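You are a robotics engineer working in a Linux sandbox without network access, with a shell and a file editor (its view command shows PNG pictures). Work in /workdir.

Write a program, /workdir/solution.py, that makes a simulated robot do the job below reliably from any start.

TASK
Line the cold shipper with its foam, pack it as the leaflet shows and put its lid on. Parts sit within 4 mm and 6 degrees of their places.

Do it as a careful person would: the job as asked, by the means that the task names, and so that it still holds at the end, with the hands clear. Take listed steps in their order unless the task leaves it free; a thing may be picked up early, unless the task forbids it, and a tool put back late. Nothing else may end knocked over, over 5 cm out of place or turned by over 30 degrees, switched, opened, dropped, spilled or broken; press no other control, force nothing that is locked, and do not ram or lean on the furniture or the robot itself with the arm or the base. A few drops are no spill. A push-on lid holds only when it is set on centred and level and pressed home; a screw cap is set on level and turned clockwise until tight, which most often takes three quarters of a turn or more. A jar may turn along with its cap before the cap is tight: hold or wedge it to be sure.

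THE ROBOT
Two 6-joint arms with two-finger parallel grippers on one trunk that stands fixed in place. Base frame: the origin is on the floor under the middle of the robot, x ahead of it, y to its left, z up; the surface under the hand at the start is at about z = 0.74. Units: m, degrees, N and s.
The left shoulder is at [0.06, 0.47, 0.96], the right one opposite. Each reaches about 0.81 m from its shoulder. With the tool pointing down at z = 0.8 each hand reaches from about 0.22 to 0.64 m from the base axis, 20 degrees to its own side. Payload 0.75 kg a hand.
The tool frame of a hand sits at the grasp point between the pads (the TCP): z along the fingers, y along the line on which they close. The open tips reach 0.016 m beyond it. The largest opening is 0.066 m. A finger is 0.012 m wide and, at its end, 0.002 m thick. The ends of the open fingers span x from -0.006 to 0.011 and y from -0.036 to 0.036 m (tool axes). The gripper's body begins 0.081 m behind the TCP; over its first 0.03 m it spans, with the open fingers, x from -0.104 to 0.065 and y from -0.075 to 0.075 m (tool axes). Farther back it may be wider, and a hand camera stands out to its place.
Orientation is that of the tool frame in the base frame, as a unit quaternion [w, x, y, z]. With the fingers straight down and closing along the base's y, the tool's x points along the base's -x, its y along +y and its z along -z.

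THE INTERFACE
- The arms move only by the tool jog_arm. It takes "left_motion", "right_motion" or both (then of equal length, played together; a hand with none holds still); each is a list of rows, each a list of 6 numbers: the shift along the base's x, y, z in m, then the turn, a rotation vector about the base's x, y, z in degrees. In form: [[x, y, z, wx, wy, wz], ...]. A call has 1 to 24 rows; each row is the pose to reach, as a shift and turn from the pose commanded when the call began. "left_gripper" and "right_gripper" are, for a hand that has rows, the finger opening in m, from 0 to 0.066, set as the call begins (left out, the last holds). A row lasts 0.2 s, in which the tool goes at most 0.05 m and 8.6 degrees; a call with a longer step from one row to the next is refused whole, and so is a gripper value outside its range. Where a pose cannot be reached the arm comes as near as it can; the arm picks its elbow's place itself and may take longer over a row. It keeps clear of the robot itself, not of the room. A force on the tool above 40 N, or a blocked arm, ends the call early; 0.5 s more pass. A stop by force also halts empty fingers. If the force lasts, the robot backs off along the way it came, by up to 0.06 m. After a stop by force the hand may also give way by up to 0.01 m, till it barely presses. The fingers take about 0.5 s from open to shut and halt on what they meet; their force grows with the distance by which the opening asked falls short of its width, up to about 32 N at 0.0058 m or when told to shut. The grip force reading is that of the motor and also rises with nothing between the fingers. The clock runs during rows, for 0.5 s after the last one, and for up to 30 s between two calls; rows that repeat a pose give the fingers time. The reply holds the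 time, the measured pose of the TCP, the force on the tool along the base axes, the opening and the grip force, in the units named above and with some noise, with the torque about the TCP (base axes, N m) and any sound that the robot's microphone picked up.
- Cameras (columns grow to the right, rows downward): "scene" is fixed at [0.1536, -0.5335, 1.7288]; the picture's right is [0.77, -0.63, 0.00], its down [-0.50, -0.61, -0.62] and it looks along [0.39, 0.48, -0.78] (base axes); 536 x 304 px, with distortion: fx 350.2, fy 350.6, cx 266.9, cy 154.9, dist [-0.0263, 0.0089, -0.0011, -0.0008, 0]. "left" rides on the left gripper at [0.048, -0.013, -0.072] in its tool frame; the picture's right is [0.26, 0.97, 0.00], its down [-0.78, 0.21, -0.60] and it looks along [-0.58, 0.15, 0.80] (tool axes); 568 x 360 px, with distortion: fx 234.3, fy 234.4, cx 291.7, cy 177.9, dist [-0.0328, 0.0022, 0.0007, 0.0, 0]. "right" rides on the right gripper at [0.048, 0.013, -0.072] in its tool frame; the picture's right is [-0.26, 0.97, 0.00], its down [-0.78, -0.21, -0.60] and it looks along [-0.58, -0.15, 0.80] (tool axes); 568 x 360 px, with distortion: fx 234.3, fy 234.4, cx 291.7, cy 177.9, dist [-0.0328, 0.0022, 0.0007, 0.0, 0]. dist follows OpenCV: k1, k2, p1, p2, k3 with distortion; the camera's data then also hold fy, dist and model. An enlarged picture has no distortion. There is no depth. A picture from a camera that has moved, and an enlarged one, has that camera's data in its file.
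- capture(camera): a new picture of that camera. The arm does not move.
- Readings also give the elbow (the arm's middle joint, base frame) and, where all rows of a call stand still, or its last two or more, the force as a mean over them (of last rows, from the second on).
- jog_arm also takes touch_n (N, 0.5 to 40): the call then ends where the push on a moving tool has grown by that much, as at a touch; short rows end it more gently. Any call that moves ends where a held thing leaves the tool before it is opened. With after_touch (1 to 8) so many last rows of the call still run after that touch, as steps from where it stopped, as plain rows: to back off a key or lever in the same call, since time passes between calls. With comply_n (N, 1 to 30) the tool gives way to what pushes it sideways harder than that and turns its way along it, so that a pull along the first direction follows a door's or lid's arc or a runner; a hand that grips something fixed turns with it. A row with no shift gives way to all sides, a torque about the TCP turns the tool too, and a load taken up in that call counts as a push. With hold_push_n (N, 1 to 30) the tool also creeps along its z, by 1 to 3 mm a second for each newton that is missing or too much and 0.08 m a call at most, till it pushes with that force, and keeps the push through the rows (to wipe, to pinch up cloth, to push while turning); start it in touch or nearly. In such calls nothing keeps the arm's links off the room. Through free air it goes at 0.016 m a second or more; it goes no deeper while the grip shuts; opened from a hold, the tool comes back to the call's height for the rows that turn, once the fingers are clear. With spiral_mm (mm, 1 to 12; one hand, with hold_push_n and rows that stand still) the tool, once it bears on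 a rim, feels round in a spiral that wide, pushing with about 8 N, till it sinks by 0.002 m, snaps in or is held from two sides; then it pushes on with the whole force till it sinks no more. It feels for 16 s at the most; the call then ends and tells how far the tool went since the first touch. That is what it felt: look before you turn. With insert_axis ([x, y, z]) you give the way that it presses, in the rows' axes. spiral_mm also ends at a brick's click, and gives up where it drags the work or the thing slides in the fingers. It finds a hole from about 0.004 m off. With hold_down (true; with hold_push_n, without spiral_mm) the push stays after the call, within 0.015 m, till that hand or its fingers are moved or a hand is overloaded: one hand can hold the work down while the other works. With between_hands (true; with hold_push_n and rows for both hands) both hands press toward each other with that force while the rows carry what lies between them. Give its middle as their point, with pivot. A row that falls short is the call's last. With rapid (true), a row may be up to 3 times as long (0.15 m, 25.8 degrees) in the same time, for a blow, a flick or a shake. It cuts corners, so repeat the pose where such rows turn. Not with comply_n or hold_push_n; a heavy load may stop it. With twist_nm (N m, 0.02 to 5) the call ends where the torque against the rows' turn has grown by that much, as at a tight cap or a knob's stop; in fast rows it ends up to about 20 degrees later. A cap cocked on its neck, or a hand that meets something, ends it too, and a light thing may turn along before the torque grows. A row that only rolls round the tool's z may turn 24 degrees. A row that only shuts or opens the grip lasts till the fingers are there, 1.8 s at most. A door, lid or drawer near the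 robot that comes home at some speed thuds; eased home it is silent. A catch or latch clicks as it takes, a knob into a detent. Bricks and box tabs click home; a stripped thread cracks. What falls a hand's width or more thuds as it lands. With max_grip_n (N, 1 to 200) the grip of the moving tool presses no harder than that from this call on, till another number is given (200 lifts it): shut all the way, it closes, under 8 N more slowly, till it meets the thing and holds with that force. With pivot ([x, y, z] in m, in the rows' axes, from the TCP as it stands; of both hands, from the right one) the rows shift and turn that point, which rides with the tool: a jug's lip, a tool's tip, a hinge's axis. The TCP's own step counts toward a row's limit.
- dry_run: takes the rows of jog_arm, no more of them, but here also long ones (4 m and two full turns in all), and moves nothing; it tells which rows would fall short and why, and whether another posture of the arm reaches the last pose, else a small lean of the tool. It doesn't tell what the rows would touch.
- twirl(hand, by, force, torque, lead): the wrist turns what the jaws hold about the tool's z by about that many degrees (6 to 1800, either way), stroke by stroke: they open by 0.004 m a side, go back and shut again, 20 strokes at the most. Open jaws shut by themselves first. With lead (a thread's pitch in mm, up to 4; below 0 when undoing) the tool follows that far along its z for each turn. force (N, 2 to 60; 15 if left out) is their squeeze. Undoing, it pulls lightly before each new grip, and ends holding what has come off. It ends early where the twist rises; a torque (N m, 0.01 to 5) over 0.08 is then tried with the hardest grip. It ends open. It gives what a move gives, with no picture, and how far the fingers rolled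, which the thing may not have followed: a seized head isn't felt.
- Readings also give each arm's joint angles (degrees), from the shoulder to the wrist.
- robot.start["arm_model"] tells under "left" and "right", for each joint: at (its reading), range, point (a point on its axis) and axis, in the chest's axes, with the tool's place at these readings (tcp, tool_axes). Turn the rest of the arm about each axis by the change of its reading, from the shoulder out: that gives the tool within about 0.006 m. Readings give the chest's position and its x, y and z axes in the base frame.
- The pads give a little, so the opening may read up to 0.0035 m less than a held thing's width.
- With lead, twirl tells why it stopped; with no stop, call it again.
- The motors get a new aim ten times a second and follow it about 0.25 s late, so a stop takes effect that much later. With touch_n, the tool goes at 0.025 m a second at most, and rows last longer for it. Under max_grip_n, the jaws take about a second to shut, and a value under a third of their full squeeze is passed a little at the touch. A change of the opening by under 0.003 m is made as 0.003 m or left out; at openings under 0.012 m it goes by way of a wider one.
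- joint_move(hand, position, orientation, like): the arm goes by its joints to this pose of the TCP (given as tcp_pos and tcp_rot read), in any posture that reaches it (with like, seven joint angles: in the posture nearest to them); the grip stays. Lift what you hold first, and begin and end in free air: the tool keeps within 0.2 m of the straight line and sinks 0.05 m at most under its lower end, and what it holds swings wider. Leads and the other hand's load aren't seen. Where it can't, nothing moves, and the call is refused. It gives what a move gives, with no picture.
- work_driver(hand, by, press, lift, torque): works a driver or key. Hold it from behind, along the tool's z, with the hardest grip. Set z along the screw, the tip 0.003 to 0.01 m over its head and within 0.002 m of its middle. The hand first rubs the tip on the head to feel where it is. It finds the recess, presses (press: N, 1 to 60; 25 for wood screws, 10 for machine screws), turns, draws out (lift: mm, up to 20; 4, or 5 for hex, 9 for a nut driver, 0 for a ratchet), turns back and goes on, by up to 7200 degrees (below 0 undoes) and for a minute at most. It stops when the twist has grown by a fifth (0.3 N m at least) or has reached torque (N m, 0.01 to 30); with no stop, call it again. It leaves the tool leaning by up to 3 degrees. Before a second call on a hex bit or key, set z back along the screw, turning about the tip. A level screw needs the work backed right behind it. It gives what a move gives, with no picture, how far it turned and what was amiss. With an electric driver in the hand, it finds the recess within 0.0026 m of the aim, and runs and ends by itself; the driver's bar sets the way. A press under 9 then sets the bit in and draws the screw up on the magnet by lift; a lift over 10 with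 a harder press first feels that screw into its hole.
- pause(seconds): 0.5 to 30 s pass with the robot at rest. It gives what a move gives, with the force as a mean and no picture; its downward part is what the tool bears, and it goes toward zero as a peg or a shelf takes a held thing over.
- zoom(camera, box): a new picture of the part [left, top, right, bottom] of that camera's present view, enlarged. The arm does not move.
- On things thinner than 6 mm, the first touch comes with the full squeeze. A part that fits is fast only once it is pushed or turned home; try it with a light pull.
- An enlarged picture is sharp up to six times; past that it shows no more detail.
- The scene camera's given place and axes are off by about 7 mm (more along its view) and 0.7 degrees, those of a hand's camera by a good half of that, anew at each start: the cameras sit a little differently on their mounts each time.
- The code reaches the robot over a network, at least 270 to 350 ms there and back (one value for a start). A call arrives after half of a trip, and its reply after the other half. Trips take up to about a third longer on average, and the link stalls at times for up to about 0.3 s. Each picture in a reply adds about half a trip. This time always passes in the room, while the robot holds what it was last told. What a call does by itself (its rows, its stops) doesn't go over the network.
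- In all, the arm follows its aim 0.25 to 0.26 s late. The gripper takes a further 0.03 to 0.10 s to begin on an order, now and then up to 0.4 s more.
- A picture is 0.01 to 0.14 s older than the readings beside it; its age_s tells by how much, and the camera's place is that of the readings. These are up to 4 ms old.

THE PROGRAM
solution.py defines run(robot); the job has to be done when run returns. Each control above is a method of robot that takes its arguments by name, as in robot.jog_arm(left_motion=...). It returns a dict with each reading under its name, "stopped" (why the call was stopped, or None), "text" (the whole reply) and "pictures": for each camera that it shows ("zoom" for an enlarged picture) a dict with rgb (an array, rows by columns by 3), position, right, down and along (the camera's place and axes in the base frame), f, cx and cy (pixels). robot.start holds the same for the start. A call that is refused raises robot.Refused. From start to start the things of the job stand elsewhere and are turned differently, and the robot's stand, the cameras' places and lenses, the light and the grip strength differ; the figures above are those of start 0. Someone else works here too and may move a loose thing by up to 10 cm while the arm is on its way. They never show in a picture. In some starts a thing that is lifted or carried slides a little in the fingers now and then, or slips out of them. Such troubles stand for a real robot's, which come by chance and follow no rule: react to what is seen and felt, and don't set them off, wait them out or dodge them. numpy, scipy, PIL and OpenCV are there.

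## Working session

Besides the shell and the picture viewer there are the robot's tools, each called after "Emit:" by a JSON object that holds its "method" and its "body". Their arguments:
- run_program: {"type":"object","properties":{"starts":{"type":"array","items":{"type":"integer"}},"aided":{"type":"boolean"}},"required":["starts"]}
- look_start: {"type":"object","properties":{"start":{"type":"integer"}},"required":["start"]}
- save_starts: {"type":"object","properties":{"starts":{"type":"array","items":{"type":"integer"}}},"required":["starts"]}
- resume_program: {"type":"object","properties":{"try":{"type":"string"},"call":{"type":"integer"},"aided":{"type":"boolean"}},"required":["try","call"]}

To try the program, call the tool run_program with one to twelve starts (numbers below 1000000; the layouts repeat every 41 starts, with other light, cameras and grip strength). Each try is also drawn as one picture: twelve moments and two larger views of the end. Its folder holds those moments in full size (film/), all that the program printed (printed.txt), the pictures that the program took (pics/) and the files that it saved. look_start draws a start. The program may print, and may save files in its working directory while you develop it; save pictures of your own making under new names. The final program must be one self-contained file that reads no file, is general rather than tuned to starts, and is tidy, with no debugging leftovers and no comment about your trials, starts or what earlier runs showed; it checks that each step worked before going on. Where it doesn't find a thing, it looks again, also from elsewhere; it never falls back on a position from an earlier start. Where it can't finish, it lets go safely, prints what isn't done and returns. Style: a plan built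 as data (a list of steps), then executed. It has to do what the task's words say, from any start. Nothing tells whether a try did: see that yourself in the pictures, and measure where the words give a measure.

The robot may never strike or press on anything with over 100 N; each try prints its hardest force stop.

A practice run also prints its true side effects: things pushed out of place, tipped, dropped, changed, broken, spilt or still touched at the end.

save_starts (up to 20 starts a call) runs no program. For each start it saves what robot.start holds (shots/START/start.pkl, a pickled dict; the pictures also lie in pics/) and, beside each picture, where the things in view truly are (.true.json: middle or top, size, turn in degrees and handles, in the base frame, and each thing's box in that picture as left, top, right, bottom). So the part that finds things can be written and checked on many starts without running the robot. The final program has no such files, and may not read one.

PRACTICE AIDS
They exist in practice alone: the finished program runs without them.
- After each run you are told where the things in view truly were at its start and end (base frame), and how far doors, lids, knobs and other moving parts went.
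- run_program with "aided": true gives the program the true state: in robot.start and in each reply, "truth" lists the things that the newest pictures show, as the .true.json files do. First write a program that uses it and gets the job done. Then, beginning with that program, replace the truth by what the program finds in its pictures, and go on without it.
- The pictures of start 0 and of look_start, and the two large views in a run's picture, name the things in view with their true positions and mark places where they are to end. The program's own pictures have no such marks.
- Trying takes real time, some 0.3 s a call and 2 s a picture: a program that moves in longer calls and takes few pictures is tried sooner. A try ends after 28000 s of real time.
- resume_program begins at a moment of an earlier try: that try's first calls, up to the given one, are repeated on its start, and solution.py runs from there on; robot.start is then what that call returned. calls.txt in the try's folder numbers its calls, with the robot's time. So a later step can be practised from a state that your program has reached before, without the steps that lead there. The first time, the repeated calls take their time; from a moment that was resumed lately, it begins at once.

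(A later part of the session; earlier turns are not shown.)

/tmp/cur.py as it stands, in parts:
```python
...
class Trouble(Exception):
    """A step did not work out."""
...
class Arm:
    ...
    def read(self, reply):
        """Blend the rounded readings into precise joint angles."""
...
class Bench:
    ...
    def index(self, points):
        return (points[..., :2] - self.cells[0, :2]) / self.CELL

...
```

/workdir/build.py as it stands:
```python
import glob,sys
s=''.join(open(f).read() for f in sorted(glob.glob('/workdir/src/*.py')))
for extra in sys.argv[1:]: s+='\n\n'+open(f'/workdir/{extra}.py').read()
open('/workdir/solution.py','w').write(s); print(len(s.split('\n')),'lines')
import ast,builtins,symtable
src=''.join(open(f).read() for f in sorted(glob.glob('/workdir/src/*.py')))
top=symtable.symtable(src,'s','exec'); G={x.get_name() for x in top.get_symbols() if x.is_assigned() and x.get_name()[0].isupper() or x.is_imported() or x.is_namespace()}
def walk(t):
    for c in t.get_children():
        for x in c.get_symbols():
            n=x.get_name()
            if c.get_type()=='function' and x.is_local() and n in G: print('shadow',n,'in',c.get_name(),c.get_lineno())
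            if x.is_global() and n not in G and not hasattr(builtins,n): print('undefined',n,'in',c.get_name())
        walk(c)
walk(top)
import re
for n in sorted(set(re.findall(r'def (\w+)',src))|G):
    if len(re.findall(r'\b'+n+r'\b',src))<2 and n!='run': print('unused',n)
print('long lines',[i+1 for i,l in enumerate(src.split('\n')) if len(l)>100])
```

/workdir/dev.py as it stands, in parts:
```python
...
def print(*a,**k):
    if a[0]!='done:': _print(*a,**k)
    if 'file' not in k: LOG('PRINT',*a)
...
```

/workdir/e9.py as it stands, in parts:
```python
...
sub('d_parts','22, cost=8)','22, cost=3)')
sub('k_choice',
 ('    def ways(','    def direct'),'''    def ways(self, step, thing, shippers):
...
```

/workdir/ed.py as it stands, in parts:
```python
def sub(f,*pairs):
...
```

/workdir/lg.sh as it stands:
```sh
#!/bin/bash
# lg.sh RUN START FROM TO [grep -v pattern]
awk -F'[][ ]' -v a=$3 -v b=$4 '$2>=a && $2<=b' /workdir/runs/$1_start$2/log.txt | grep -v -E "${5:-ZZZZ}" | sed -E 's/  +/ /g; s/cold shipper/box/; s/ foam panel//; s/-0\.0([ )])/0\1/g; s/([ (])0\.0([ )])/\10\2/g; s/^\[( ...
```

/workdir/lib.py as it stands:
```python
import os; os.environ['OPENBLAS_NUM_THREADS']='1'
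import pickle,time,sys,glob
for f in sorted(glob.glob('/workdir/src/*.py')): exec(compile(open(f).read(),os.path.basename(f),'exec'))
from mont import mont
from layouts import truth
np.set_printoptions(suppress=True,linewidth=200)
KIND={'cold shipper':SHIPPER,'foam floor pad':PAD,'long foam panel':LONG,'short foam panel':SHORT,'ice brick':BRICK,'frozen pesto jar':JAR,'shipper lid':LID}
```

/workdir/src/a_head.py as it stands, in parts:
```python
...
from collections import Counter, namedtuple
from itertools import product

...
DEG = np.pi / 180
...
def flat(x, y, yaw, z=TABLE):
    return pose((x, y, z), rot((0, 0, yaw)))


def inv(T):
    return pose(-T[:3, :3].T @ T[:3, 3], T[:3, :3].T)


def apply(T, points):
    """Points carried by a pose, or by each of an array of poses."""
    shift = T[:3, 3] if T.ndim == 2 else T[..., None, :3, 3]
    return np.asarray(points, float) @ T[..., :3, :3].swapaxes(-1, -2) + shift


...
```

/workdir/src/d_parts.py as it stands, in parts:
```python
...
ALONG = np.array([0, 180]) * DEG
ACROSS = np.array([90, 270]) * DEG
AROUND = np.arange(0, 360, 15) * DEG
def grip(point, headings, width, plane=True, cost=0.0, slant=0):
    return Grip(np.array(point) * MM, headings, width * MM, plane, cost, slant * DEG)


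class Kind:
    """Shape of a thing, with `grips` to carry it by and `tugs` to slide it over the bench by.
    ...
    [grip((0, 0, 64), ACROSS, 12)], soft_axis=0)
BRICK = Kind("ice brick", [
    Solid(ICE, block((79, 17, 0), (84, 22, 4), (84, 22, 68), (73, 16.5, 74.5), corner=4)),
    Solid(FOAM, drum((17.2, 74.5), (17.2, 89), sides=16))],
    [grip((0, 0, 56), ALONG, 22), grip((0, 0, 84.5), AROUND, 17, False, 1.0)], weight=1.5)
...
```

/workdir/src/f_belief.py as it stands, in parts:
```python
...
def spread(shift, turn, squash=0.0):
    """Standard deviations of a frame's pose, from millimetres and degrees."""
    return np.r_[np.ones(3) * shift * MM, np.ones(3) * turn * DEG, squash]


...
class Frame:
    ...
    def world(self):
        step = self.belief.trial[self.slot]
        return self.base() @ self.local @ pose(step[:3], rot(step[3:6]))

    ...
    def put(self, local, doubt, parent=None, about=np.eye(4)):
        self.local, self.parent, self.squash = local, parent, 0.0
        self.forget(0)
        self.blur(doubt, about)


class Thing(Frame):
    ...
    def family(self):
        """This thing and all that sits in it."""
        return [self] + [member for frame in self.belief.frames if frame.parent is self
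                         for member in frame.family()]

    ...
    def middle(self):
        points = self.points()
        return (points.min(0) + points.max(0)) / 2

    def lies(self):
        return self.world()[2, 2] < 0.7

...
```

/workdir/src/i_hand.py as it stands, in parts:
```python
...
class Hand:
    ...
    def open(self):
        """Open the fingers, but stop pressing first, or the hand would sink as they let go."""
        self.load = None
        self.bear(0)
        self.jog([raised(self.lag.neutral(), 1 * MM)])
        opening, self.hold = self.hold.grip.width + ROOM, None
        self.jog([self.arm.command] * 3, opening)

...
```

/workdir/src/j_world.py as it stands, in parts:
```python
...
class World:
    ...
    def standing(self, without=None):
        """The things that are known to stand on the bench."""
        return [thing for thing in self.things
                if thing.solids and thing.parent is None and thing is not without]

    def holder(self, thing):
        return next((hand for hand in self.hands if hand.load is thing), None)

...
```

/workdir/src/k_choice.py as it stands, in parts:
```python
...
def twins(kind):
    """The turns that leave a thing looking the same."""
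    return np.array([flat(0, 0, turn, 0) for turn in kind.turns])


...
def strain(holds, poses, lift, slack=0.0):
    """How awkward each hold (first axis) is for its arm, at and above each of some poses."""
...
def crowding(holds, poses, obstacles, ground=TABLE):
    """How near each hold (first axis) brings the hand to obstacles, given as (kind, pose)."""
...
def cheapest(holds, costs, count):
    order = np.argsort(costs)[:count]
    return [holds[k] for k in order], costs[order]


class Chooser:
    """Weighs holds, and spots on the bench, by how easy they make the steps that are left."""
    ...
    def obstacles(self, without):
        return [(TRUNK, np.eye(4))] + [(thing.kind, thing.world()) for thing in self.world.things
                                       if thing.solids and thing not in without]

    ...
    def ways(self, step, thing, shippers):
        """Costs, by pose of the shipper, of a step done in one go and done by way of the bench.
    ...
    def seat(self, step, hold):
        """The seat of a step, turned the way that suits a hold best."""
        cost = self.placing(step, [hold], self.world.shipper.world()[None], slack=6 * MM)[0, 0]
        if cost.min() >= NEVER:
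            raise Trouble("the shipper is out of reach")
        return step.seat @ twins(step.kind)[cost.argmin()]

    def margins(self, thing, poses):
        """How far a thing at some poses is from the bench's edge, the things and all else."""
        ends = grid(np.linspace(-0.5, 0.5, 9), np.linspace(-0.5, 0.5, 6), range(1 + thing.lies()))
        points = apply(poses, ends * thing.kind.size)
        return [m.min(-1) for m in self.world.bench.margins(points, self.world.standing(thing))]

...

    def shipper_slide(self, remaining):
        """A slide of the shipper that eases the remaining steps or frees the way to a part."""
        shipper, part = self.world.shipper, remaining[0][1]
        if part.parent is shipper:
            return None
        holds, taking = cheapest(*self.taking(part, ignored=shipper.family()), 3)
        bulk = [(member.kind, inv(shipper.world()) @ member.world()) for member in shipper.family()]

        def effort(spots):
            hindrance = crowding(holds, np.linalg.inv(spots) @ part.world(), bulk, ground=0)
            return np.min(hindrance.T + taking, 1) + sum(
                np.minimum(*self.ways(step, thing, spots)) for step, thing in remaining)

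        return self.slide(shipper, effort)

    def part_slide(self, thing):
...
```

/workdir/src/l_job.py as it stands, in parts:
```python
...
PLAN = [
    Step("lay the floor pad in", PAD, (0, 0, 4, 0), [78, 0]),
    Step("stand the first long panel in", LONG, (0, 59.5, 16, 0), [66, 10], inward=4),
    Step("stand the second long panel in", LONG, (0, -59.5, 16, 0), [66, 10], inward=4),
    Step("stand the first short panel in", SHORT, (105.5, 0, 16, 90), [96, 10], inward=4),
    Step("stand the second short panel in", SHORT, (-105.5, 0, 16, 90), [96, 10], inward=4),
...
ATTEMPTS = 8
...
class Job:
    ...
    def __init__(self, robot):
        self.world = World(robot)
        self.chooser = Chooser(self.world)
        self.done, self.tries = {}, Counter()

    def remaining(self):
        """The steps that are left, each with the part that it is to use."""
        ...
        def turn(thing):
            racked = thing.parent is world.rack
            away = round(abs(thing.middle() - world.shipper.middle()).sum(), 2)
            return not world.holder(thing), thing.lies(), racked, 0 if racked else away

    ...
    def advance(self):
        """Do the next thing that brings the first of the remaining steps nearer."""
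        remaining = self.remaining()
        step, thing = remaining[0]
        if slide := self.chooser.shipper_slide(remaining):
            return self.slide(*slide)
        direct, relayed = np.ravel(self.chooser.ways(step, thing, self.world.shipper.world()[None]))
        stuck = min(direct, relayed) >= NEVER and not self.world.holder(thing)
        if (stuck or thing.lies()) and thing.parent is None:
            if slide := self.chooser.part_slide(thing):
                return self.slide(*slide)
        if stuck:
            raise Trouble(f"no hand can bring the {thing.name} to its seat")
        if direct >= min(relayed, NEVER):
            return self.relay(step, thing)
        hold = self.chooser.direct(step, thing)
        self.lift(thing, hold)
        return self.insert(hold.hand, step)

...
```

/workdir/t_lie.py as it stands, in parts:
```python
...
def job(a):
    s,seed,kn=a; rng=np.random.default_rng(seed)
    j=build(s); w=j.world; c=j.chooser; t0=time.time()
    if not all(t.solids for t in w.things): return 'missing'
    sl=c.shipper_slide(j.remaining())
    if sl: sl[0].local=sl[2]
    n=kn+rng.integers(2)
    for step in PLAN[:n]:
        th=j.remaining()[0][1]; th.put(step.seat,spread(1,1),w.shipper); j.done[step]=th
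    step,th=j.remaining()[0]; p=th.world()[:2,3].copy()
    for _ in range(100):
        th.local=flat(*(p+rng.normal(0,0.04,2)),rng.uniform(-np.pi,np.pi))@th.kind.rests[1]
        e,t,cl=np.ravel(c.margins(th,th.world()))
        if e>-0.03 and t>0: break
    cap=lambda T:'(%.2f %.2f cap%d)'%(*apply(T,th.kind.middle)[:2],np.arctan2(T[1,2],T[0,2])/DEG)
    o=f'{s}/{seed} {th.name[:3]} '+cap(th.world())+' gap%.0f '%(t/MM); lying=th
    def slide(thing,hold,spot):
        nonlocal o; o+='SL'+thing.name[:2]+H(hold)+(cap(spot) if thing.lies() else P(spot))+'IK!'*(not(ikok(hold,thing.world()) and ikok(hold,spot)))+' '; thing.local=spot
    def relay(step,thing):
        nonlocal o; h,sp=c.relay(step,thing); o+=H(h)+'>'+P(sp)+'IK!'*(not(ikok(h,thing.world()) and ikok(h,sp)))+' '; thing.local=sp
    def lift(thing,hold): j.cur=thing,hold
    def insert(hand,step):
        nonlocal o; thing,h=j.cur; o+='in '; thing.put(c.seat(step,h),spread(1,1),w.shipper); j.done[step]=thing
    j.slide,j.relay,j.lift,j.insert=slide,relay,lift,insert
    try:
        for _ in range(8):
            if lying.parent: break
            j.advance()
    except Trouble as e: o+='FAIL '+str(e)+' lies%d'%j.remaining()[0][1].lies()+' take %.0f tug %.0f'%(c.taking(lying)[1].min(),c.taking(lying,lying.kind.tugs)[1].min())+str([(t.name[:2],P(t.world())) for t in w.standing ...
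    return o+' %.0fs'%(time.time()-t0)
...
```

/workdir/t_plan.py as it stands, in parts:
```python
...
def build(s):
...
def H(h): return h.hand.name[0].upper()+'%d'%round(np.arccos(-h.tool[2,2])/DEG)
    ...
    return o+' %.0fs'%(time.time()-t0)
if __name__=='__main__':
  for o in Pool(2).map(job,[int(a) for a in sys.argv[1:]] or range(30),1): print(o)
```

```bash
cd /workdir && ./lg.sh 041 27 240 310 "mem|finger" | grep -v -E "fit (rack|foam floor|pesto)" | head -90
```

```text
241 glide l (429 -55 860) by (0 0 25) miss (-1.4 0 -1.8 0.1 0.4 -0.1) F (0 -2 -6) w15.9
241 PRINT INJECT ice brick
242 glide l (431 -55 868) by (0 0 6) miss (-1.5 0.4 -2.7 0.2 0.4 -0.2) F (6 -8 -5) w15.9
243 glide l (432 -55 870) by (0 0 0) miss (1.0 0.4 3.6 0 -0.3 0.3) F (-0 -2 3) w15.9
245 glide l (431 -55 917) by (0 0 50) miss (-0.4 0.8 -3.8 0.3 0.2 0) F (0 1 -5) w66.0
246 PRINT trouble: injected drop
250 glide l (431 -56 970) by (0 0 49) miss (1.0 0.2 0.5 0 0 0.3) F (0 -1 -5) w43.2
252 glide l (240 700 1020) by (-190 756 50) miss (0.1 0.2 0.1 -0.2 0.1 0.1) F (-3 -4 -4) w43.2
255 glide r (240 -700 1020) by (-14 -511 20) miss (0.6 -0.7 1.3 -0.3 -0.1 0) F (-4 5 -3) w66.0
256 fit box [s129] q0.93 w0.93 s33 z1.0 d(0.1 -0.1 0 0 0 -0.1) err(0.2 3.5 0) yaw 1.4 tilt 0.0/0
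256 fit shipper lid [s129] q0.96 w0.93 s39 z0.9 d(0 0 0 0 0 0.0) err(4.9 5.4 0) yaw 0.9 tilt 0.0/0
256 fit ice brick [s129] q0.21 w0.24 s3 z0.6 BAD d(0 0.0 0 0 0.0 0) err(13.4 65.3 33.5) yaw 15.2 tilt 0.0/90
257 fit ice brick [s130] q0.07 w0.09 s2 z1.3 BAD d(-0.1 0.6 0 -0.5 0 0.5) err(41.2 275.5 49.5) yaw -7.0 tilt 0.5/90
257 fit ice brick [s130] q0.08 w0.10 s2 z1.7 BAD d(0.1 0.7 -0.5 13.0 0.5 -0.7) err(47.0 284.0 47.8) yaw -8.3 tilt 13.1/90
258 fit ice brick [s131] q0.36 w0.30 s14 z0.8 BAD d(5.9 -9.2 0 0 0.0 -7.3) err(-20.0 30.3 33.5) yaw -89.9 tilt 0.0/90
258 fit ice brick [s131] q0.36 w0.30 s13 z3.8 BAD d(-1.9 -6.2 0 0 0 37.9) err(-20.6 29.2 33.5) yaw -89.7 tilt 0.0/90
258 fit ice brick [s131] q0.43 w0.37 s16 z2.4 BAD d(3.2 18.5 0 0 0 23.4) err(-27.1 17.1 33.5) yaw -89.2 tilt 0.0/90
259 fit ice brick [s132] q0.25 w0.21 s10 z1.3 BAD d(7.2 4.6 0 0 0.0 12.7) err(-16.2 39.5 33.5) yaw 34.2 tilt 0.0/90
259 fit ice brick [s132] q0.31 w0.30 s12 z3.0 BAD d(2.4 3.8 0 0 0 29.7) err(-22.1 49.3 33.5) yaw -83.8 tilt 0.0/90
259 fit ice brick [s132] q0.27 w0.26 s11 z1.0 BAD d(11.4 5.1 0 0 0 9.5) err(-22.1 50.0 33.5) yaw 1.0 tilt 0.0/90
260 fit ice brick [s133] q0.99 w0.98 s50 z0.7 d(0.5 0 -1.2 0 -5.3 0) err(3.2 3.4 0) yaw 1.2 tilt 90.0/90
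260 search ice brick 129 (0.399 -0.128) -12
260 fit ice brick [s133] q0.99 w0.98 s50 z0.5 d(0 0 0 0 0 0) err(3.1 3.4 0) yaw 1.2 tilt 90.0/90
261 glide l (300 200 1050) by (61 -500 30) miss (-0.4 -0.1 0.5 -0.1 0 -0.2) F (-4 6 -4) w43.2
262 fit box [l134] q0.98 w0.98 s31 z2.4 d(-0.1 0.3 0 0 0 0) err(-0.1 4.1 0) yaw 1.5 tilt 0.0/0
262 fit ice brick [l134] q1.00 w1.00 s11 z1.5 d(0.1 0 0 0 0 0.0) err(3.2 3.5 0) yaw 1.2 tilt 90.0/90
263 glide r (300 -200 1050) by (60 499 31) miss (-0.4 1.1 -0.5 0.2 0 0.1) F (-5 -6 -5) w66.0
264 fit box [r135] q1.00 w1.00 s6 z2.0 d(0.1 -0.1 0 0 0.0 0) err(0.3 4.2 0) yaw 1.3 tilt 0.0/0
264 fit shipper lid [r135] q0.98 w0.98 s42 z1.7 d(-0.1 -0.3 0 0 0 0) err(5.1 6.1 0) yaw 0.9 tilt 0.0/0
264 fit ice brick [r135] q0.15 w0.11 s5 z1.1 BAD d(0.2 0.3 0 0 0 0.1) err(13.8 66.1 33.5) yaw 15.3 tilt 0.0/90
264 fit ice brick [r135] q0.88 w0.79 s36 z2.7 d(0.3 0 -0.2 0 0 0) err(3.6 3.7 0) yaw 1.2 tilt 90.0/90
264 GRASP ice brick left (0.399 -0.108 0.835) head -88 lean 30 w17
265 glide l (399 -108 894) by (99 -306 -156) miss (0.4 -0.9 0.4 0.3 -0.6 0.3) F (-11 13 -1) w66.0
266 glide l (399 -108 888) by (0 -1 -5) miss (0.4 -1.1 3.4 -0.5 -0.1 0.2) F (3 -4 2) w66.0
269 fit ice brick [l136, s137, r138] q0.12 w0.10 s13 z5.3 BAD d(1.1 -1.4 0 0 0 2.2) err(13.4 63.5 33.5) yaw 17.3 tilt 0.0/90
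269 fit ice brick [l136, s137, r138] q0.35 w0.22 s35 z4.8 BAD d(-1.1 -27.6 0 0 0 -14.1) err(12.2 37.3 33.5) yaw 1.0 tilt 0.0/90
270 search ice brick 139 none
271 search ice brick 140 none
273 fit ice brick [r142] q0.40 w0.26 s17 z1.2 BAD d(-16.5 1.8 0 0 0 -0.5) err(-31.7 -17.1 33.5) yaw 0.6 tilt 0.0/90
273 fit ice brick [r142] q0.41 w0.27 s17 z3.2 BAD d(-13.4 9.7 0 0 0 -30.5) err(-31.6 -17.1 33.5) yaw 0.6 tilt 0.0/90
273 fit ice brick [r142] q0.25 w0.21 s10 z1.1 BAD d(-4.5 12.9 0 0 0 9.5) err(-15.2 -22.4 33.5) yaw -64.4 tilt 0.0/90
273 search ice brick 141 none
273 fit ice brick [l136, s137, r138] q0.13 w0.09 s13 z4.6 BAD d(0.8 -1.0 0 0 0 1.5) err(13.2 63.9 33.5) yaw 16.6 tilt 0.0/90
273 fit ice brick [l136, s137, r138] q0.13 w0.09 s13 z5.1 BAD d(-0.1 -0.7 0 0 0 0.2) err(12.3 64.2 33.5) yaw 15.3 tilt 0.0/90
273 PRINT trouble: the ice brick is not where it was
274 glide l (399 -107 901) by (0 0 17) miss (-0.1 0.3 -2.4 0.3 0.4 0) F (7 -9 -2) w66.0
276 glide l (400 -107 960) by (0 0 52) miss (0.1 -0.1 -4.2 0.1 0.2 -0.3) F (-1 2 -3) w66.0
278 glide l (240 700 1020) by (-160 807 55) miss (-0.2 0.5 0.6 -0.2 0.1 -0.1) F (-3 -4 -3) w66.0
280 glide r (240 -700 1020) by (-61 -499 -31) miss (-0.2 -1.1 0.6 0.2 0.8 0) F (-3 6 -3) w66.0
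281 fit box [s143] q0.94 w0.93 s33 z0.6 d(0 0.0 0 0 0 0) err(-0.4 3.1 0) yaw 1.1 tilt 0.0/0
281 fit shipper lid [s143] q0.96 w0.94 s39 z0.8 d(0.1 0 0 0 0.0 0) err(3.8 4.6 0) yaw 0.8 tilt 0.0/0
281 fit ice brick [s143] q0.96 w0.90 s14 z0.2 d(0 0.0 0 0 0 0) err(2.8 2.2 0) yaw 1.2 tilt 90.0/90
282 fit ice brick [s144] q0.07 w0.08 s3 z1.1 BAD d(0.2 0.6 0 -0.4 0 0.3) err(40.8 274.5 49.5) yaw -7.5 tilt 0.4/90
282 fit ice brick [s144] q0.08 w0.10 s2 z2.0 BAD d(-0.1 0.4 -0.4 13.8 -0.2 -2.1) err(48.0 283.0 47.8) yaw -9.9 tilt 13.8/90
283 fit ice brick [s145] q0.36 w0.31 s14 z0.8 BAD d(11.5 -6.8 0 0 0 -6.7) err(-20.1 30.6 33.5) yaw -89.6 tilt 0.0/90
283 fit ice brick [s145] q0.38 w0.31 s15 z3.8 BAD d(-10.6 2.3 0 0 0.0 38.0) err(-20.0 29.9 33.5) yaw -89.9 tilt 0.0/90
283 fit ice brick [s145] q0.27 w0.25 s11 z0.5 BAD d(4.6 -0.2 0 0 0 4.3) err(-24.1 35.2 33.5) yaw 11.4 tilt 0.0/90
284 fit ice brick [s146] q0.98 w0.97 s44 z1.2 d(-4.5 0 1.7 0 8.7 0) err(0.7 3.0 0) yaw 0.8 tilt 90.0/90
284 search ice brick 143 (0.426 -0.091) 152
284 fit ice brick [s146] q0.97 w0.96 s44 z0.7 d(0 0 0.1 0 0 0.0) err(0.7 3.1 0) yaw 0.8 tilt 90.0/90
285 glide l (300 200 1050) by (60 -500 30) miss (0.2 -0.4 1.2 0.2 0 -0.1) F (-4 6 -3) w66.0
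286 fit box [l147] q0.95 w0.91 s31 z2.6 d(-0.1 0.2 0 0 0 0) err(-0.6 3.1 0) yaw 1.2 tilt 0.0/0
286 fit shipper lid [l147] q0.95 w0.89 s9 z0.9 d(0.1 0 0 0 0 0) err(3.7 4.3 0) yaw 0.8 tilt 0.0/0
287 glide r (300 -200 1050) by (60 499 30) miss (0.6 0.6 -0.2 -0.1 0.1 0.2) F (-4 -6 -4) w66.0
288 fit box [r148] q1.00 w1.00 s8 z2.0 d(0 -0.1 0 0 0.0 0) err(-0.4 2.9 0) yaw 1.1 tilt 0.0/0
288 fit shipper lid [r148] q0.99 w0.98 s42 z1.3 d(-0.1 -0.2 0 0 0 0) err(3.7 4.4 0) yaw 0.8 tilt 0.0/0
288 fit ice brick [r148] q1.00 w0.99 s22 z2.1 d(-0.3 0 0.3 0 0 0.0) err(1.0 3.1 0) yaw 0.8 tilt 90.0/90
288 fit ice brick [r148] q0.92 w0.84 s43 z1.2 d(0 0.0 0 0 0 0) err(2.7 2.2 0) yaw 1.2 tilt 90.0/90
288 GRASP box left (0.368 0.162 0.816) head -127 lean 0 w22
290 glide l (368 162 908) by (66 -37 -141) miss (-2.8 -0.4 -0.2 -0.2 -0.5 -0.3) F (-4 4 0) w66.0
292 fit box [l149, s150] q0.94 w0.94 s63 z5.0 d(1.1 -0.6 0 0 0.0 0) err(0.7 3.3 0) yaw 1.1 tilt 0.0/0
295 fit box [s151, l152, r153] q0.93 w0.92 s55 z1.8 d(-0.7 0.4 0 0 0 -0.1) err(-0.1 3.0 0) yaw 1.1 tilt 0.0/0
295 fit shipper lid [s151, l152, r153] q0.99 w0.98 s90 z1.7 d(-0.1 -0.3 0 0 0 0.2) err(3.4 4.4 0) yaw 0.9 tilt 0.0/0
295 fit ice brick [s151, l152, r153] q1.00 w0.99 s22 z0.3 d(-0.5 0 0.2 0 0 0.0) err(1.7 3.0 0) yaw 0.8 tilt 90.0/90
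295 fit ice brick [s151, l152, r153] q0.86 w0.73 s71 z1.4 d(0.6 0 0 0 0.1 0) err(3.7 1.9 0) yaw 1.2 tilt 90.0/90
296 glide l (368 163 883) by (-0 1 -25) miss (0.3 -0.6 0.6 0 -0.1 0.1) F (1 0 3) w48.1
297 glide l (368 163 873) by (0 -1 -9) miss (0.3 -0.2 0.5 -0.2 0 0) F (2 -0 3) w48.1
298 fit box [l154] q0.91 w0.89 s31 z0.8 d(0.1 -0.8 0 0 0.0 -0.1) err(0.5 2.4 0) yaw 0.9 tilt 0.0/0
299 glide l (369 162 816) by (1 -1 -57) miss (-0.1 -0.9 0 -0.4 0 -0.5) F (0 -1 2) w48.1
300 fit box [l155] q0.85 w0.77 s25 z0.9 d(0.5 0 0 0 0.0 0) err(0.8 2.8 0) yaw 0.9 tilt 0.0/0
302 glide l (299 231 817) by (-69 66 3) miss (1.0 -0.2 0.7 -0.5 -0.1 0.2) F (5 -5 -5) w14.3
305 glide l (298 231 893) by (0 0 77) miss (0.8 0 1.2 -0.1 0.1 0.4) F (2 2 -4) w48.3
307 fit box [l156, s157] q0.92 w0.90 s60 z2.4 d(-0.6 -1.6 0 0.0 0 -0.2) err(-2.0 2.5 0) yaw 0.6 tilt 0.0/0
307 PRINT trouble: no hand can bring the ice brick to its seat
307 PRINT trouble: no hand can bring the ice brick to its seat
307 PRINT trouble: no hand can bring the ice brick to its seat
307 PRINT trouble: no hand can bring the ice brick to its seat
307 PRINT trouble: no hand can bring the ice brick to its seat
308 glide l (370 550 1000) by (74 319 109) miss (-1.2 -0.2 -1.1 -0.8 -0.2 0.3) F (-6 -4 -3) w66.0
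309 glide r (290 -30 1000) by (-11 170 -50) miss (-0.8 -0.1 -0.1 -0.2 -0.3 0.2) F (-4 -8 -3) w66.0
```

```bash
cd /workdir && cat > t_lie2.py <<'EOF'
from t_plan import *
def job(a):
    s,seed,kn=a; rng=np.random.default_rng(seed)
    j=build(s); w=j.world; c=j.chooser; t0=time.time()
    if not all(t.solids for t in w.things): return 'missing'
    sl=c.shipper_slide(j.remaining())
    if sl: sl[0].local=sl[2]
    for step in PLAN[:kn]:
        th=j.remaining()[0][1]; th.put(step.seat,spread(1,1),w.shipper); j.done[step]=th
    cap=lambda T:'(%.2f %.2f cap%d)'%(*apply(T,th.kind.middle)[:2],np.arctan2(T[1,2],T[0,2])/DEG)
    o=f'{s}/{seed} '; two=[t for _,t in j.remaining()[:2]]
    for k,th in enumerate(two):
        p=th.world()[:2,3].copy()
        if seed==999: th.local=flat(*[(0.446,-0.055,151*DEG),(0.387,-0.175,-13*DEG)][k])@th.kind.rests[1]
        elif k==0 or rng.random()<0.5:
          for _ in range(100):
            th.local=flat(*(p+rng.normal(0,0.04,2)),rng.uniform(-np.pi,np.pi))@th.kind.rests[1]
            e,t,cl=np.ravel(c.margins(th,th.world()))
            if e>-0.03 and 0<t<0.012+_*0.001: break
        o+=cap(th.world()) if th.lies() else 'up '
    def slide(thing,hold,spot):
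        nonlocal o; o+='SL'+thing.name[-3:]+' '; thing.local=spot
    def relay(step,thing):
        nonlocal o; h,sp=c.relay(step,thing); o+=H(h)+'> '; thing.local=sp
    def lift(thing,hold): j.cur=thing,hold
    def insert(hand,step):
        nonlocal o; thing,h=j.cur; o+='IN '; thing.put(c.seat(step,h),spread(1,1),w.shipper); j.done[step]=thing
    j.slide,j.relay,j.lift,j.insert=slide,relay,lift,insert
    rounds=0; most=len(j.done)
    while j.remaining() and rounds<ATTEMPTS:
        try: j.advance()
        except Trouble as e: o+='T '; last=str(e)
        rounds=0 if len(j.done)>most else rounds+1; most=len(j.done)
    if j.remaining(): o+='FAIL '+(last if 'T ' in o else '')
    return o+' %.0fs'%(time.time()-t0)
if __name__=='__main__':
  kn=int(sys.argv[1])
  for o in Pool(os.cpu_count()).imap(job,[(27 if s==999 else s%30,s,kn) for s in ([int(a) for a in sys.argv[2:]] or range(60))],1): print(o,flush=True)
EOF
nproc; timeout 560 python3 t_lie2.py 5 999 $(seq 0 39) | tee lie_before.txt | cut -c1-170
```

```text
2
27/999 (0.45 -0.06 cap60)(0.39 -0.17 cap-103)SLper T T T T T T T FAIL no hand can bring the ice brick to its seat 55s
0/0 (0.40 -0.13 cap58)up R10> IN SLper R74> IN R0> IN R0> IN SLlid R10> IN  71s
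1/1 (0.35 -0.11 cap0)(0.45 -0.09 cap-86)R62> IN SLick R50> IN R30> IN R40> IN IN  61s
2/2 (0.37 -0.07 cap-171)up IN SLper SLick R50> IN SLper IN IN IN  49s
3/3 (0.34 -0.07 cap-15)(0.41 -0.15 cap-162)SLick R62> IN SLick R50> IN R0> IN R30> IN IN  64s
4/4 (0.52 -0.11 cap-134)up R0> IN T T T T T T T T FAIL no hand can bring the ice brick to its seat 67s
5/5 (0.40 -0.16 cap-84)(0.51 -0.14 cap174)SLick R62> IN R50> IN R0> IN R0> IN IN  68s
6/6 (0.30 -0.13 cap-157)up IN SLick R50> IN L50> IN IN IN  51s
7/7 (0.34 -0.19 cap9)(0.37 -0.30 cap-20)SLper R50> SLper IN T T T T T T T T FAIL no hand can bring the ice brick to its seat 63s
8/8 (0.36 -0.20 cap-57)up IN SLick R50> IN IN IN IN  41s
9/9 (0.37 -0.13 cap99)(0.50 -0.19 cap171)T T T T T T T T FAIL no hand can bring the ice brick to its seat 46s
10/10 (0.29 -0.17 cap-148)up IN T T T T T T T T FAIL no hand can bring the ice brick to its seat 58s
11/11 (0.42 -0.10 cap64)(0.44 -0.23 cap13)SLper T T T T T T T FAIL no hand can bring the ice brick to its seat 52s
12/12 (0.38 -0.09 cap-119)(0.41 -0.23 cap15)SLick R50> IN R74> IN R10> IN R10> IN R20> IN  66s
13/13 (0.41 -0.18 cap57)up IN SLper R74> IN R30> IN IN IN  47s
14/14 (0.44 -0.14 cap-17)up R0> SLper IN R74> IN R0> IN R0> IN IN  60s
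15/15 (0.34 -0.12 cap-101)up IN R74> IN R30> IN IN IN  44s
16/16 (0.37 -0.28 cap55)up IN SLper R50> IN IN IN IN  40s
17/17 (0.44 -0.07 cap149)(0.44 -0.18 cap163)SLper R50> IN R50> IN R10> IN R10> IN R20> IN  59s
```

```bash
cd /workdir && cat ed.py && cp -r src old/src_b && python3 - <<'EOF'
from ed import sub
sub('k_choice','''    def shipper_slide(self, remaining):
        """A slide of the shipper that eases the remaining steps or frees the way to a part."""
        shipper, part = self.world.shipper, remaining[0][1]
        if part.parent is shipper:
            return None
        holds, taking = cheapest(*self.taking(part, ignored=shipper.family()), 3)
        bulk = [(member.kind, inv(shipper.world()) @ member.world()) for member in shipper.family()]

        def effort(spots):
            hindrance = crowding(holds, np.linalg.inv(spots) @ part.world(), bulk, ground=0)
            return np.min(hindrance.T + taking, 1) + sum(
                np.minimum(*self.ways(step, thing, spots)) for step, thing in remaining)

        return self.slide(shipper, effort)
''','''    def hindrance(self, part, other, spots):
        """The cost of picking a part up, were another thing at each of some spots."""
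        holds, taking = cheapest(*self.taking(part, ignored=other.family()), 3)
        bulk = [(member.kind, inv(other.world()) @ member.world()) for member in other.family()]
        crowd = crowding(holds, np.linalg.inv(spots) @ part.world(), bulk, ground=-1)
        return np.min(crowd.T + taking, 1)

    def shipper_slide(self, remaining):
        """A slide of the shipper that eases the remaining steps or frees the way to a part."""
        shipper, part = self.world.shipper, remaining[0][1]

        def effort(spots):
            return self.hindrance(part, shipper, spots) + sum(
                np.minimum(*self.ways(step, thing, spots)) for step, thing in remaining)

        return None if part.parent is shipper else self.slide(shipper, effort)

    def neighbour_slide(self, part):
        """A slide that takes another part out of the way to a part."""
        others = [thing for thing in self.world.standing(part) if thing.kind.grips]
        others.sort(key=lambda other: np.linalg.norm(other.middle() - part.middle()))
        slides = (self.slide(other, partial(self.hindrance, part, other)) for other in others)
        return next(filter(None, slides), None)
''')
sub('a_head','''from itertools import product''','''from functools import partial
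from itertools import product''')
sub('l_job','''        if stuck:
            raise Trouble(f"no hand can bring the {thing.name} to its seat")
''','''        if stuck:
            if slide := self.chooser.neighbour_slide(thing):
                return self.slide(*slide)
            self.snags[thing] += 1
            raise Trouble(f"no hand can bring the {thing.name} to its seat")
''')
sub('l_job','''        self.done, self.tries = {}, Counter()''','''        self.done, self.tries, self.snags = {}, Counter(), Counter()''')
sub('l_job','''            return not world.holder(thing), thing.lies(), racked, 0 if racked else away''','''            return (not world.holder(thing), self.snags[thing], thing.lies(), racked,
                    0 if racked else away)''')
EOF
python3 build.py; timeout 560 python3 t_lie2.py 5 999 4 7 9 10 11 | cut -c1-170
```

```text
def sub(f,*pairs):
    p='/workdir/'+(f if f.endswith('.py') else 'src/'+f+'.py'); s=open(p).read()
    for a,b in zip(pairs[::2],pairs[1::2]):
        if isinstance(a,tuple):
            assert s.count(a[0])==1,(f,a[0],s.count(a[0])); i=s.index(a[0]); j=s.index(a[1],i) if a[1] else len(s); s=s[:i]+b+s[j:]
        else:
            assert s.count(a)==1,(f,a,s.count(a)); s=s.replace(a,b)
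    open(p,'w').write(s)
2062 lines
long lines []
27/999 (0.45 -0.06 cap60)(0.39 -0.17 cap-103)SLper T SLick R62> IN T T T T T T T T FAIL no hand can bring the ice brick to its seat 109s
4/4 (0.52 -0.11 cap-134)up R0> IN SLjar SLick IN R0> IN R10> IN SLlid R10> IN  69s
7/7 (0.34 -0.19 cap9)(0.37 -0.30 cap-20)SLper R50> SLper IN SLjar SLick IN IN R30> IN IN  49s
9/9 (0.37 -0.13 cap99)(0.50 -0.19 cap171)T SLick IN T T T T T T T T FAIL no hand can bring the ice brick to its seat 89s
10/10 (0.29 -0.17 cap-148)up IN T T T T T T T T FAIL no hand can bring the ice brick to its seat 86s
11/11 (0.42 -0.10 cap64)(0.44 -0.23 cap13)SLper SLjar SLper R90> R10> IN R74> IN IN R10> IN R10> IN  59s
```

```bash
cd /workdir && cat > t_lie3.py <<'EOF'
import t_lie2, lib
from t_lie2 import *
old=Chooser.neighbour_slide; n=[0]
def ns(self,part):
    r=old(self,part)
    if not r and len([t for t in self.world.standing() if t.kind is BRICK])==1:
        print('stuck',P(part.world()),'take %.0f'%self.taking(part)[1].min(), 'alone %.0f'%self.taking(part,ignored=self.world.things)[1].min())
        for o in self.world.standing(part):
            print('  ',o.name,P(o.world()),'without: %.0f'%self.taking(part,ignored=o.family())[1].min(),'tug %.0f'%self.taking(o,o.kind.tugs)[1].min() if o.kind.tugs else '', np.ravel(self.margins(o,o.world())).round(3))
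        raise SystemExit
    return r
Chooser.neighbour_slide=ns
s=int(sys.argv[1]); print(job((27 if s==999 else s%30,s,5)))
EOF
python3 t_lie3.py 999 & python3 t_lie3.py 9; wait;  python3 t_lie3.py 10
```

```text
stuck (0.38 -0.18 -170) take 126 alone 8
   cold shipper (0.36 0.01 3) without: 8 tug 3 [-0.012  0.017  0.132]
   rack (0.53 0.28 -90) without: 126  [0.022 0.07  0.078]
   shipper lid (0.51 -0.36 172) without: 126 tug 0 [0.139 0.068 0.139]
   pesto jar (0.50 -0.11 -92) without: 126 tug 0 [0.238 0.011 0.158]
   pesto jar (0.29 -0.34 85) without: 126 tug 0 [0.022 0.064 0.158]
stuck (0.42 -0.09 151) take 113 alone 113
   cold shipper (0.42 0.26 142) without: 113 tug 3 [-0.011  0.015  0.181]
   rack (0.58 0.43 -90) without: 113  [0.024 0.012 0.406]
   shipper lid (0.59 -0.16 -90) without: 113 tug 2 [0.228 0.021 0.412]
   pesto jar (0.40 -0.33 -134) without: 113 tug 0 [0.072 0.083 0.256]
   pesto jar (0.46 -0.20 -179) without: 113 tug 0 [0.148 0.022 0.332]
stuck (0.32 -0.15 -58) take 118 alone 118
   cold shipper (0.32 0.03 -91) without: 118 tug 3 [0.002 0.022 0.138]
   rack (0.53 0.33 -90) without: 118  [0.02  0.078 0.356]
   shipper lid (0.56 -0.30 -117) without: 118 tug 0 [0.201 0.059 0.337]
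   pesto jar (0.34 -0.28 -148) without: 118 tug 0 [0.059 0.043 0.195]
   pesto jar (0.36 -0.41 38) without: 118 tug 0 [0.078 0.058 0.214]
```

```bash
cd /workdir && python3 - <<'EOF'
from ed import sub
sub('d_parts','''    [grip((0, 0, 56), ALONG, 22), grip((0, 0, 84.5), AROUND, 17, False, 1.0)], weight=1.5)''','''    [grip((0, 0, 56), ALONG, 22), grip((0, 0, 84.5), AROUND, 17, False, 1.0)],
    [grip((0, 0, 56), ALONG, 22), grip((0, 0, 84.5), AROUND, 17, False, 1.0),
     grip((0, 0, 86), ACROSS, 17, False, 3.0, slant=180)], weight=1.5)''')
EOF
cat >> t_lie3.py <<'EOF'
EOF
python3 - <<'EOF'
s=open('/workdir/t_lie3.py').read()
s=s.replace("        raise SystemExit","""        sh=self.world.shipper
        def eff(spots):
            h=self.hindrance(part,sh,spots); print(len(spots),[(P(spots[k]),int(h[k])) for k in np.argsort(h)[:8]],h[-1]); return h
        print(self.slide(sh,eff) is not None)
        raise SystemExit""")
open('/workdir/t_lie3.py','w').write(s)
EOF
(python3 t_lie3.py 999; python3 t_lie3.py 10) & python3 t_lie3.py 9; wait; sed -n '/class Bench/,$p' src/h_search.py
```

```text
9/9 (0.37 -0.13 cap99)(0.50 -0.19 cap171)SLick R90> IN R50> IN IN IN IN  43s
stuck (0.42 -0.09 151) take 113 alone 113
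   cold shipper (0.42 0.26 142) without: 113 tug 3 [-0.011  0.015  0.181]
   rack (0.58 0.43 -90) without: 113  [0.024 0.012 0.406]
   shipper lid (0.59 -0.16 -90) without: 113 tug 2 [0.228 0.021 0.412]
   pesto jar (0.40 -0.33 -134) without: 113 tug 0 [0.072 0.083 0.256]
   pesto jar (0.46 -0.20 -179) without: 113 tug 0 [0.148 0.022 0.332]
732 [('(0.39 0.30 97)', 112), ('(0.39 0.32 97)', 112), ('(0.39 0.30 112)', 112), ('(0.39 0.32 82)', 112), ('(0.39 0.29 112)', 112), ('(0.39 0.30 82)', 112), ('(0.39 0.29 97)', 112), ('(0.39 0.32 112)', 112)] 114.6055503415171
False
10/10 (0.29 -0.17 cap-148)up IN SLick R62> IN IN IN IN  41s
class Bench:
    """Where the bench top is, and where other things than those of the job stand on it."""

    CELL = 0.008
    AXES = np.arange(0.1, 1.0, CELL), np.arange(-0.72, 0.72, CELL)

    def __init__(self):
        self.cells = grid(*self.AXES, [TABLE])
        self.bare, self.covered = np.zeros([2] + [len(axis) for axis in self.AXES])

    def add(self, picture, all_known):
        eye, pixels = picture.camera.world()[:3, 3], picture.project(self.cells)
        seen = np.flatnonzero(picture.contains(pixels))
        seen = seen[picture.camera.belief.cast(eye, self.cells[seen] - eye)[3] == 0]
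        bare, dark = (picture.chances(pixels[seen], material) for material in (BENCH, ROBOT))
        self.bare.flat[seen] = np.maximum(self.bare.flat[seen], bare)
        self.covered.flat[seen] += all_known * (1 - bare - dark)

    def index(self, points):
        return (points[..., :2] - self.cells[0, :2]) / self.CELL

    def hull(self, points):
        corners = cv2.convexHull(np.rint(16 * self.index(points)[:, ::-1]).astype(np.int32))
        return cv2.fillConvexPoly(np.zeros(self.bare.shape, np.uint8), corners, 1, shift=4) > 0

    def distance(self, mask, points):
        """How far points lie outside the cells of a mask; below zero inside it."""
        signed = ndimage.distance_transform_edt(~mask) - ndimage.distance_transform_edt(mask)
        signed = self.CELL * (signed - np.sign(signed) / 2)
        return ndimage.map_coordinates(signed, np.moveaxis(self.index(points), -1, 0), order=1,
                                       mode="nearest")

    def margins(self, points, things):
        """How far points are from the bench's edge, from the things, and from anything else."""
        bare = ndimage.binary_opening(self.bare > 0.6, iterations=2)
        labels, _ = ndimage.label(bare)
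        bare &= np.bincount(labels.ravel())[labels] > 100
        taken = np.any([self.hull(thing.points()) for thing in things], 0)
        top = self.hull(self.cells[(bare | taken).ravel()])
        clutter = top & (self.covered > 0.6) & (self.bare < 0.2)
        clutter = ndimage.binary_opening(clutter, iterations=2)
        clutter[0] = True
        return [self.distance(mask, points) for mask in (~top, taken, clutter)]
```

```bash
cd /workdir && python3 - <<'EOF'
s=open('/workdir/t_lie3.py').read()
i=s.index("        sh=self"); j=s.index("        raise SystemExit")
s=s[:i]+"""        holds,cost=self.holds(part,part.kind.tugs[2:],self.world.hands); poses=part.world()@twins(part.kind)
        st=strain(holds,poses,0.015); cr=crowding(holds,poses,self.obstacles([part])); c0=crowding(holds,poses,[])
        for h,a,b,c,d in zip(holds,st,cr,c0,cost):
            if c.min()<100: print(h.hand.name,np.round(np.array(h.key[3:])/DEG),a.round(),b.round(),c.round(),round(d))
"""+s[j:]
open('/workdir/t_lie3.py','w').write(s)
EOF
python3 t_lie3.py 999; grep -n -E "^(WRIST|REACH|OPEN)" src/*.py
```

```text
stuck (0.42 -0.09 151) take 113 alone 113
   cold shipper (0.42 0.26 142) without: 113 tug 3 [-0.011  0.015  0.181]
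   rack (0.58 0.43 -90) without: 113  [0.024 0.012 0.406]
   shipper lid (0.59 -0.16 -90) without: 113 tug 2 [0.228 0.021 0.412]
   pesto jar (0.40 -0.33 -134) without: 113 tug 0 [0.072 0.083 0.256]
   pesto jar (0.46 -0.20 -179) without: 113 tug 0 [0.148 0.022 0.332]
left [90. 50.] [357. 123.] [1400.    2.] [1400.    2.] 6
left [90. 62.] [393. 115.] [1641.    2.] [1641.    2.] 7
left [90. 74.] [422. 111.] [1760.    2.] [1760.    2.] 9
left [90. 90.] [440. 108.] [1700.    2.] [1700.    2.] 12
left [ 90. -90.] [109. 439.] [   2. 1700.] [   2. 1700.] 12
left [270.  50.] [123. 357.] [   2. 1400.] [   2. 1400.] 6
left [270.  62.] [115. 393.] [   2. 1641.] [   2. 1641.] 7
left [270.  74.] [111. 422.] [   2. 1760.] [   2. 1760.] 9
left [270.  90.] [108. 440.] [   2. 1700.] [   2. 1700.] 12
left [270. -90.] [439. 109.] [1700.    2.] [1700.    2.] 12
right [90. 50.] [335. 107.] [1400.    2.] [1400.    2.] 6
right [90. 62.] [371. 104.] [1641.    2.] [1641.    2.] 7
right [90. 74.] [403. 105.] [1760.    2.] [1760.    2.] 9
right [90. 90.] [435. 110.] [1700.    2.] [1700.    2.] 12
right [ 90. -90.] [106. 440.] [   2. 1700.] [   2. 1700.] 12
right [270.  50.] [107. 335.] [   2. 1400.] [   2. 1400.] 6
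right [270.  62.] [104. 371.] [   2. 1641.] [   2. 1641.] 7
right [270.  74.] [105. 403.] [   2. 1760.] [   2. 1760.] 9
right [270.  90.] [110. 435.] [   2. 1700.] [   2. 1700.] 12
right [270. -90.] [440. 106.] [1700.    2.] [1700.    2.] 12
src/b_arm.py:9:OPEN = 0.066
src/b_arm.py:11:WRIST = 0.2    # from the wrist to the tool's centre
src/b_arm.py:12:REACH = 0.596  # from the shoulder to the wrist, at most
```

```bash
cd /workdir && python3 - <<'EOF'
from ed import sub
sub('d_parts','''BRICK = Kind("ice brick", [''','''BRICK_GRIPS = [grip((0, 0, 56), ALONG, 22), grip((0, 0, 84.5), AROUND, 17, False, 1.0)]
BRICK = Kind("ice brick", [''','''    [grip((0, 0, 56), ALONG, 22), grip((0, 0, 84.5), AROUND, 17, False, 1.0)],
    [grip((0, 0, 56), ALONG, 22), grip((0, 0, 84.5), AROUND, 17, False, 1.0),
     grip((0, 0, 86), ACROSS, 17, False, 3.0, slant=180)], weight=1.5)''','''    BRICK_GRIPS, BRICK_GRIPS + [grip((0, 0, 86), ACROSS, 17, False, 6.0, slant=180)], weight=1.5)''')
sub('t_lie2.py',"while j.remaining() and rounds<ATTEMPTS:","while len(j.done)<kn+2 and rounds<ATTEMPTS:","if j.remaining(): o+=","if len(j.done)<kn+2: o+=")
EOF
python3 build.py; (python3 t_lie2.py 5 $(seq 0 44) > lie_after5.txt; python3 t_lie2.py 7 $(seq 0 29) > lie_after7.txt; python3 t_plan.py > plan_after.txt) 2>&1; cut -c1-150 lie_after5.txt lie_after7.txt; cut -c1-200 plan_after.txt
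```

```text
2063 lines
long lines []
Still running in the background as job /tmp/bash_jobs.1000/0a4da8474eab (pid 14026).
```

```bash
cd /workdir && cut -c1-150 lie_after5.txt lie_after7.txt
```

```text
0/0 (0.40 -0.13 cap58)up R10> IN SLper R74> IN  37s
1/1 (0.35 -0.11 cap0)(0.45 -0.09 cap-86)R62> IN SLick R50> IN  36s
2/2 (0.37 -0.07 cap-171)up IN SLper SLick R50> IN  39s
3/3 (0.34 -0.07 cap-15)(0.41 -0.15 cap-162)SLick R62> IN SLick R50> IN  43s
4/4 (0.52 -0.11 cap-134)up R0> IN SLjar SLick IN  44s
5/5 (0.40 -0.16 cap-84)(0.51 -0.14 cap174)SLick R62> IN R50> IN  45s
6/6 (0.30 -0.13 cap-157)up IN SLick R50> IN  34s
7/7 (0.34 -0.19 cap9)(0.37 -0.30 cap-20)SLper R50> SLper IN SLjar SLick IN  48s
8/8 (0.36 -0.20 cap-57)up IN SLick R50> IN  32s
9/9 (0.37 -0.13 cap99)(0.50 -0.19 cap171)SLick R90> IN R50> IN  38s
10/10 (0.29 -0.17 cap-148)up IN SLick R62> IN  36s
11/11 (0.42 -0.10 cap64)(0.44 -0.23 cap13)SLper SLjar SLper R90> R10> IN R74> IN  58s
12/12 (0.38 -0.09 cap-119)(0.41 -0.23 cap15)SLick R50> IN R74> IN  47s
13/13 (0.41 -0.18 cap57)up IN SLper R74> IN  33s
14/14 (0.44 -0.14 cap-17)up R0> SLper IN R74> IN  40s
15/15 (0.34 -0.12 cap-101)up IN R74> IN  30s
16/16 (0.37 -0.28 cap55)up IN SLper R50> IN  33s
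17/17 (0.44 -0.07 cap149)(0.44 -0.18 cap163)SLper R50> IN R50> IN  38s
18/18 (0.42 -0.07 cap135)up IN SLper R50> IN  27s
19/19 (0.51 -0.04 cap-11)up IN SLick R50> IN  37s
20/20 (0.38 -0.04 cap-172)(0.28 -0.16 cap-163)SLper SLick IN SLick R62> IN  47s
21/21 (0.36 -0.08 cap90)(0.47 -0.17 cap-51)SLper IN SLick R50> IN  35s
22/22 (0.33 -0.14 cap108)(0.32 -0.29 cap-137)SLper R50> IN SLper SLick R50> IN  47s
23/23 (0.51 -0.03 cap-12)(0.52 -0.15 cap-129)SLper T SLick R50> IN T T T T T T T T FAIL no hand can bring the ice brick to its seat 116s
24/24 (0.37 -0.13 cap-64)up IN R50> IN  22s
25/25 (0.36 -0.08 cap-69)up R0> IN SLick R50> IN  41s
26/26 (0.42 -0.10 cap35)(0.43 -0.20 cap174)SLper R90> SLper IN SLper R62> SLper IN  49s
27/27 (0.42 -0.01 cap-164)up IN IN  23s
28/28 (0.43 -0.14 cap-151)up R10> IN SLick R50> IN  40s
29/29 (0.43 -0.02 cap98)(0.36 -0.15 cap175)SLper IN SLick R50> IN  37s
0/30 (0.39 -0.12 cap42)(0.51 -0.10 cap54)SLper R74> IN T T T T T T T T FAIL no hand can bring the ice brick to its seat 114s
1/31 (0.37 -0.13 cap52)up IN SLper R74> IN  30s
2/32 (0.44 -0.09 cap-122)up IN SLick R74> IN  35s
3/33 (0.35 -0.12 cap-140)up R0> IN SLick R62> IN  34s
4/34 (0.49 -0.07 cap42)up R0> IN T T T T T T T T FAIL no hand can bring the ice brick to its seat 107s
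5/35 (0.46 -0.05 cap90)(0.46 -0.15 cap100)SLper IN R74> IN  32s
6/36 (0.36 -0.12 cap47)up IN SLper R74> IN  28s
7/37 (0.38 -0.24 cap-87)up IN SLick R62> IN  32s
8/38 (0.36 -0.21 cap135)(0.47 -0.10 cap-136)SLper SLick R50> IN SLick IN  46s
9/39 (0.37 -0.14 cap-32)(0.46 -0.19 cap-51)SLick IN SLick R50> IN  35s
10/40 (0.38 -0.18 cap141)(0.29 -0.22 cap-51)SLick R74> IN SLper R50> IN  46s
11/41 (0.45 -0.13 cap-148)up SLper R10> IN SLick R50> IN  41s
12/42 (0.47 -0.14 cap39)up R10> IN R90> IN  35s
13/43 (0.35 -0.15 cap97)up IN SLper R50> IN  29s
14/44 (0.35 -0.07 cap81)(0.45 -0.17 cap-106)SLper IN SLick IN  29s
0/0 (0.40 -0.24 cap12)(0.48 -0.29 cap2)SLjar R50> SLper IN R62> IN  41s
1/1 (0.37 -0.15 cap-53)(0.68 -0.12 cap-82)R62> IN R74> IN  31s
2/2 (0.41 -0.26 cap23)(0.39 -0.37 cap-114)SLjar R50> IN R50> IN  37s
3/3 (0.40 -0.30 cap-4)up R0> IN R50> IN  26s
4/4 (0.39 -0.26 cap-89)up R0> IN R50> IN  29s
5/5 (0.48 -0.30 cap-153)up R0> IN SLjar R50> IN  31s
6/6 (0.48 -0.05 cap6)up R30> IN SLjar R50> IN  33s
7/7 (0.32 -0.14 cap44)(0.43 -0.40 cap-40)SLper R62> IN R50> IN  31s
8/8 (0.30 -0.44 cap-155)up IN SLjar R50> IN  26s
9/9 (0.52 -0.10 cap99)(0.32 -0.39 cap-136)SLper L50> IN SLjar R50> IN  30s
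10/10 (0.33 -0.35 cap-168)up IN SLjar R50> IN  28s
11/11 (0.36 -0.07 cap136)(0.35 -0.14 cap135)SLjar R50> IN R50> IN  34s
```

```bash
cd /workdir && while [ ! -f /tmp/bash_jobs.1000/0a4da8474eab/rc ]; do sleep 10; done; tail -n +13 lie_after7.txt | cut -c1-150; cut -c1-190 plan_after.txt
```

```text
Still running in the background as job /tmp/bash_jobs.1000/c00c7965abbc (pid 14586).
```

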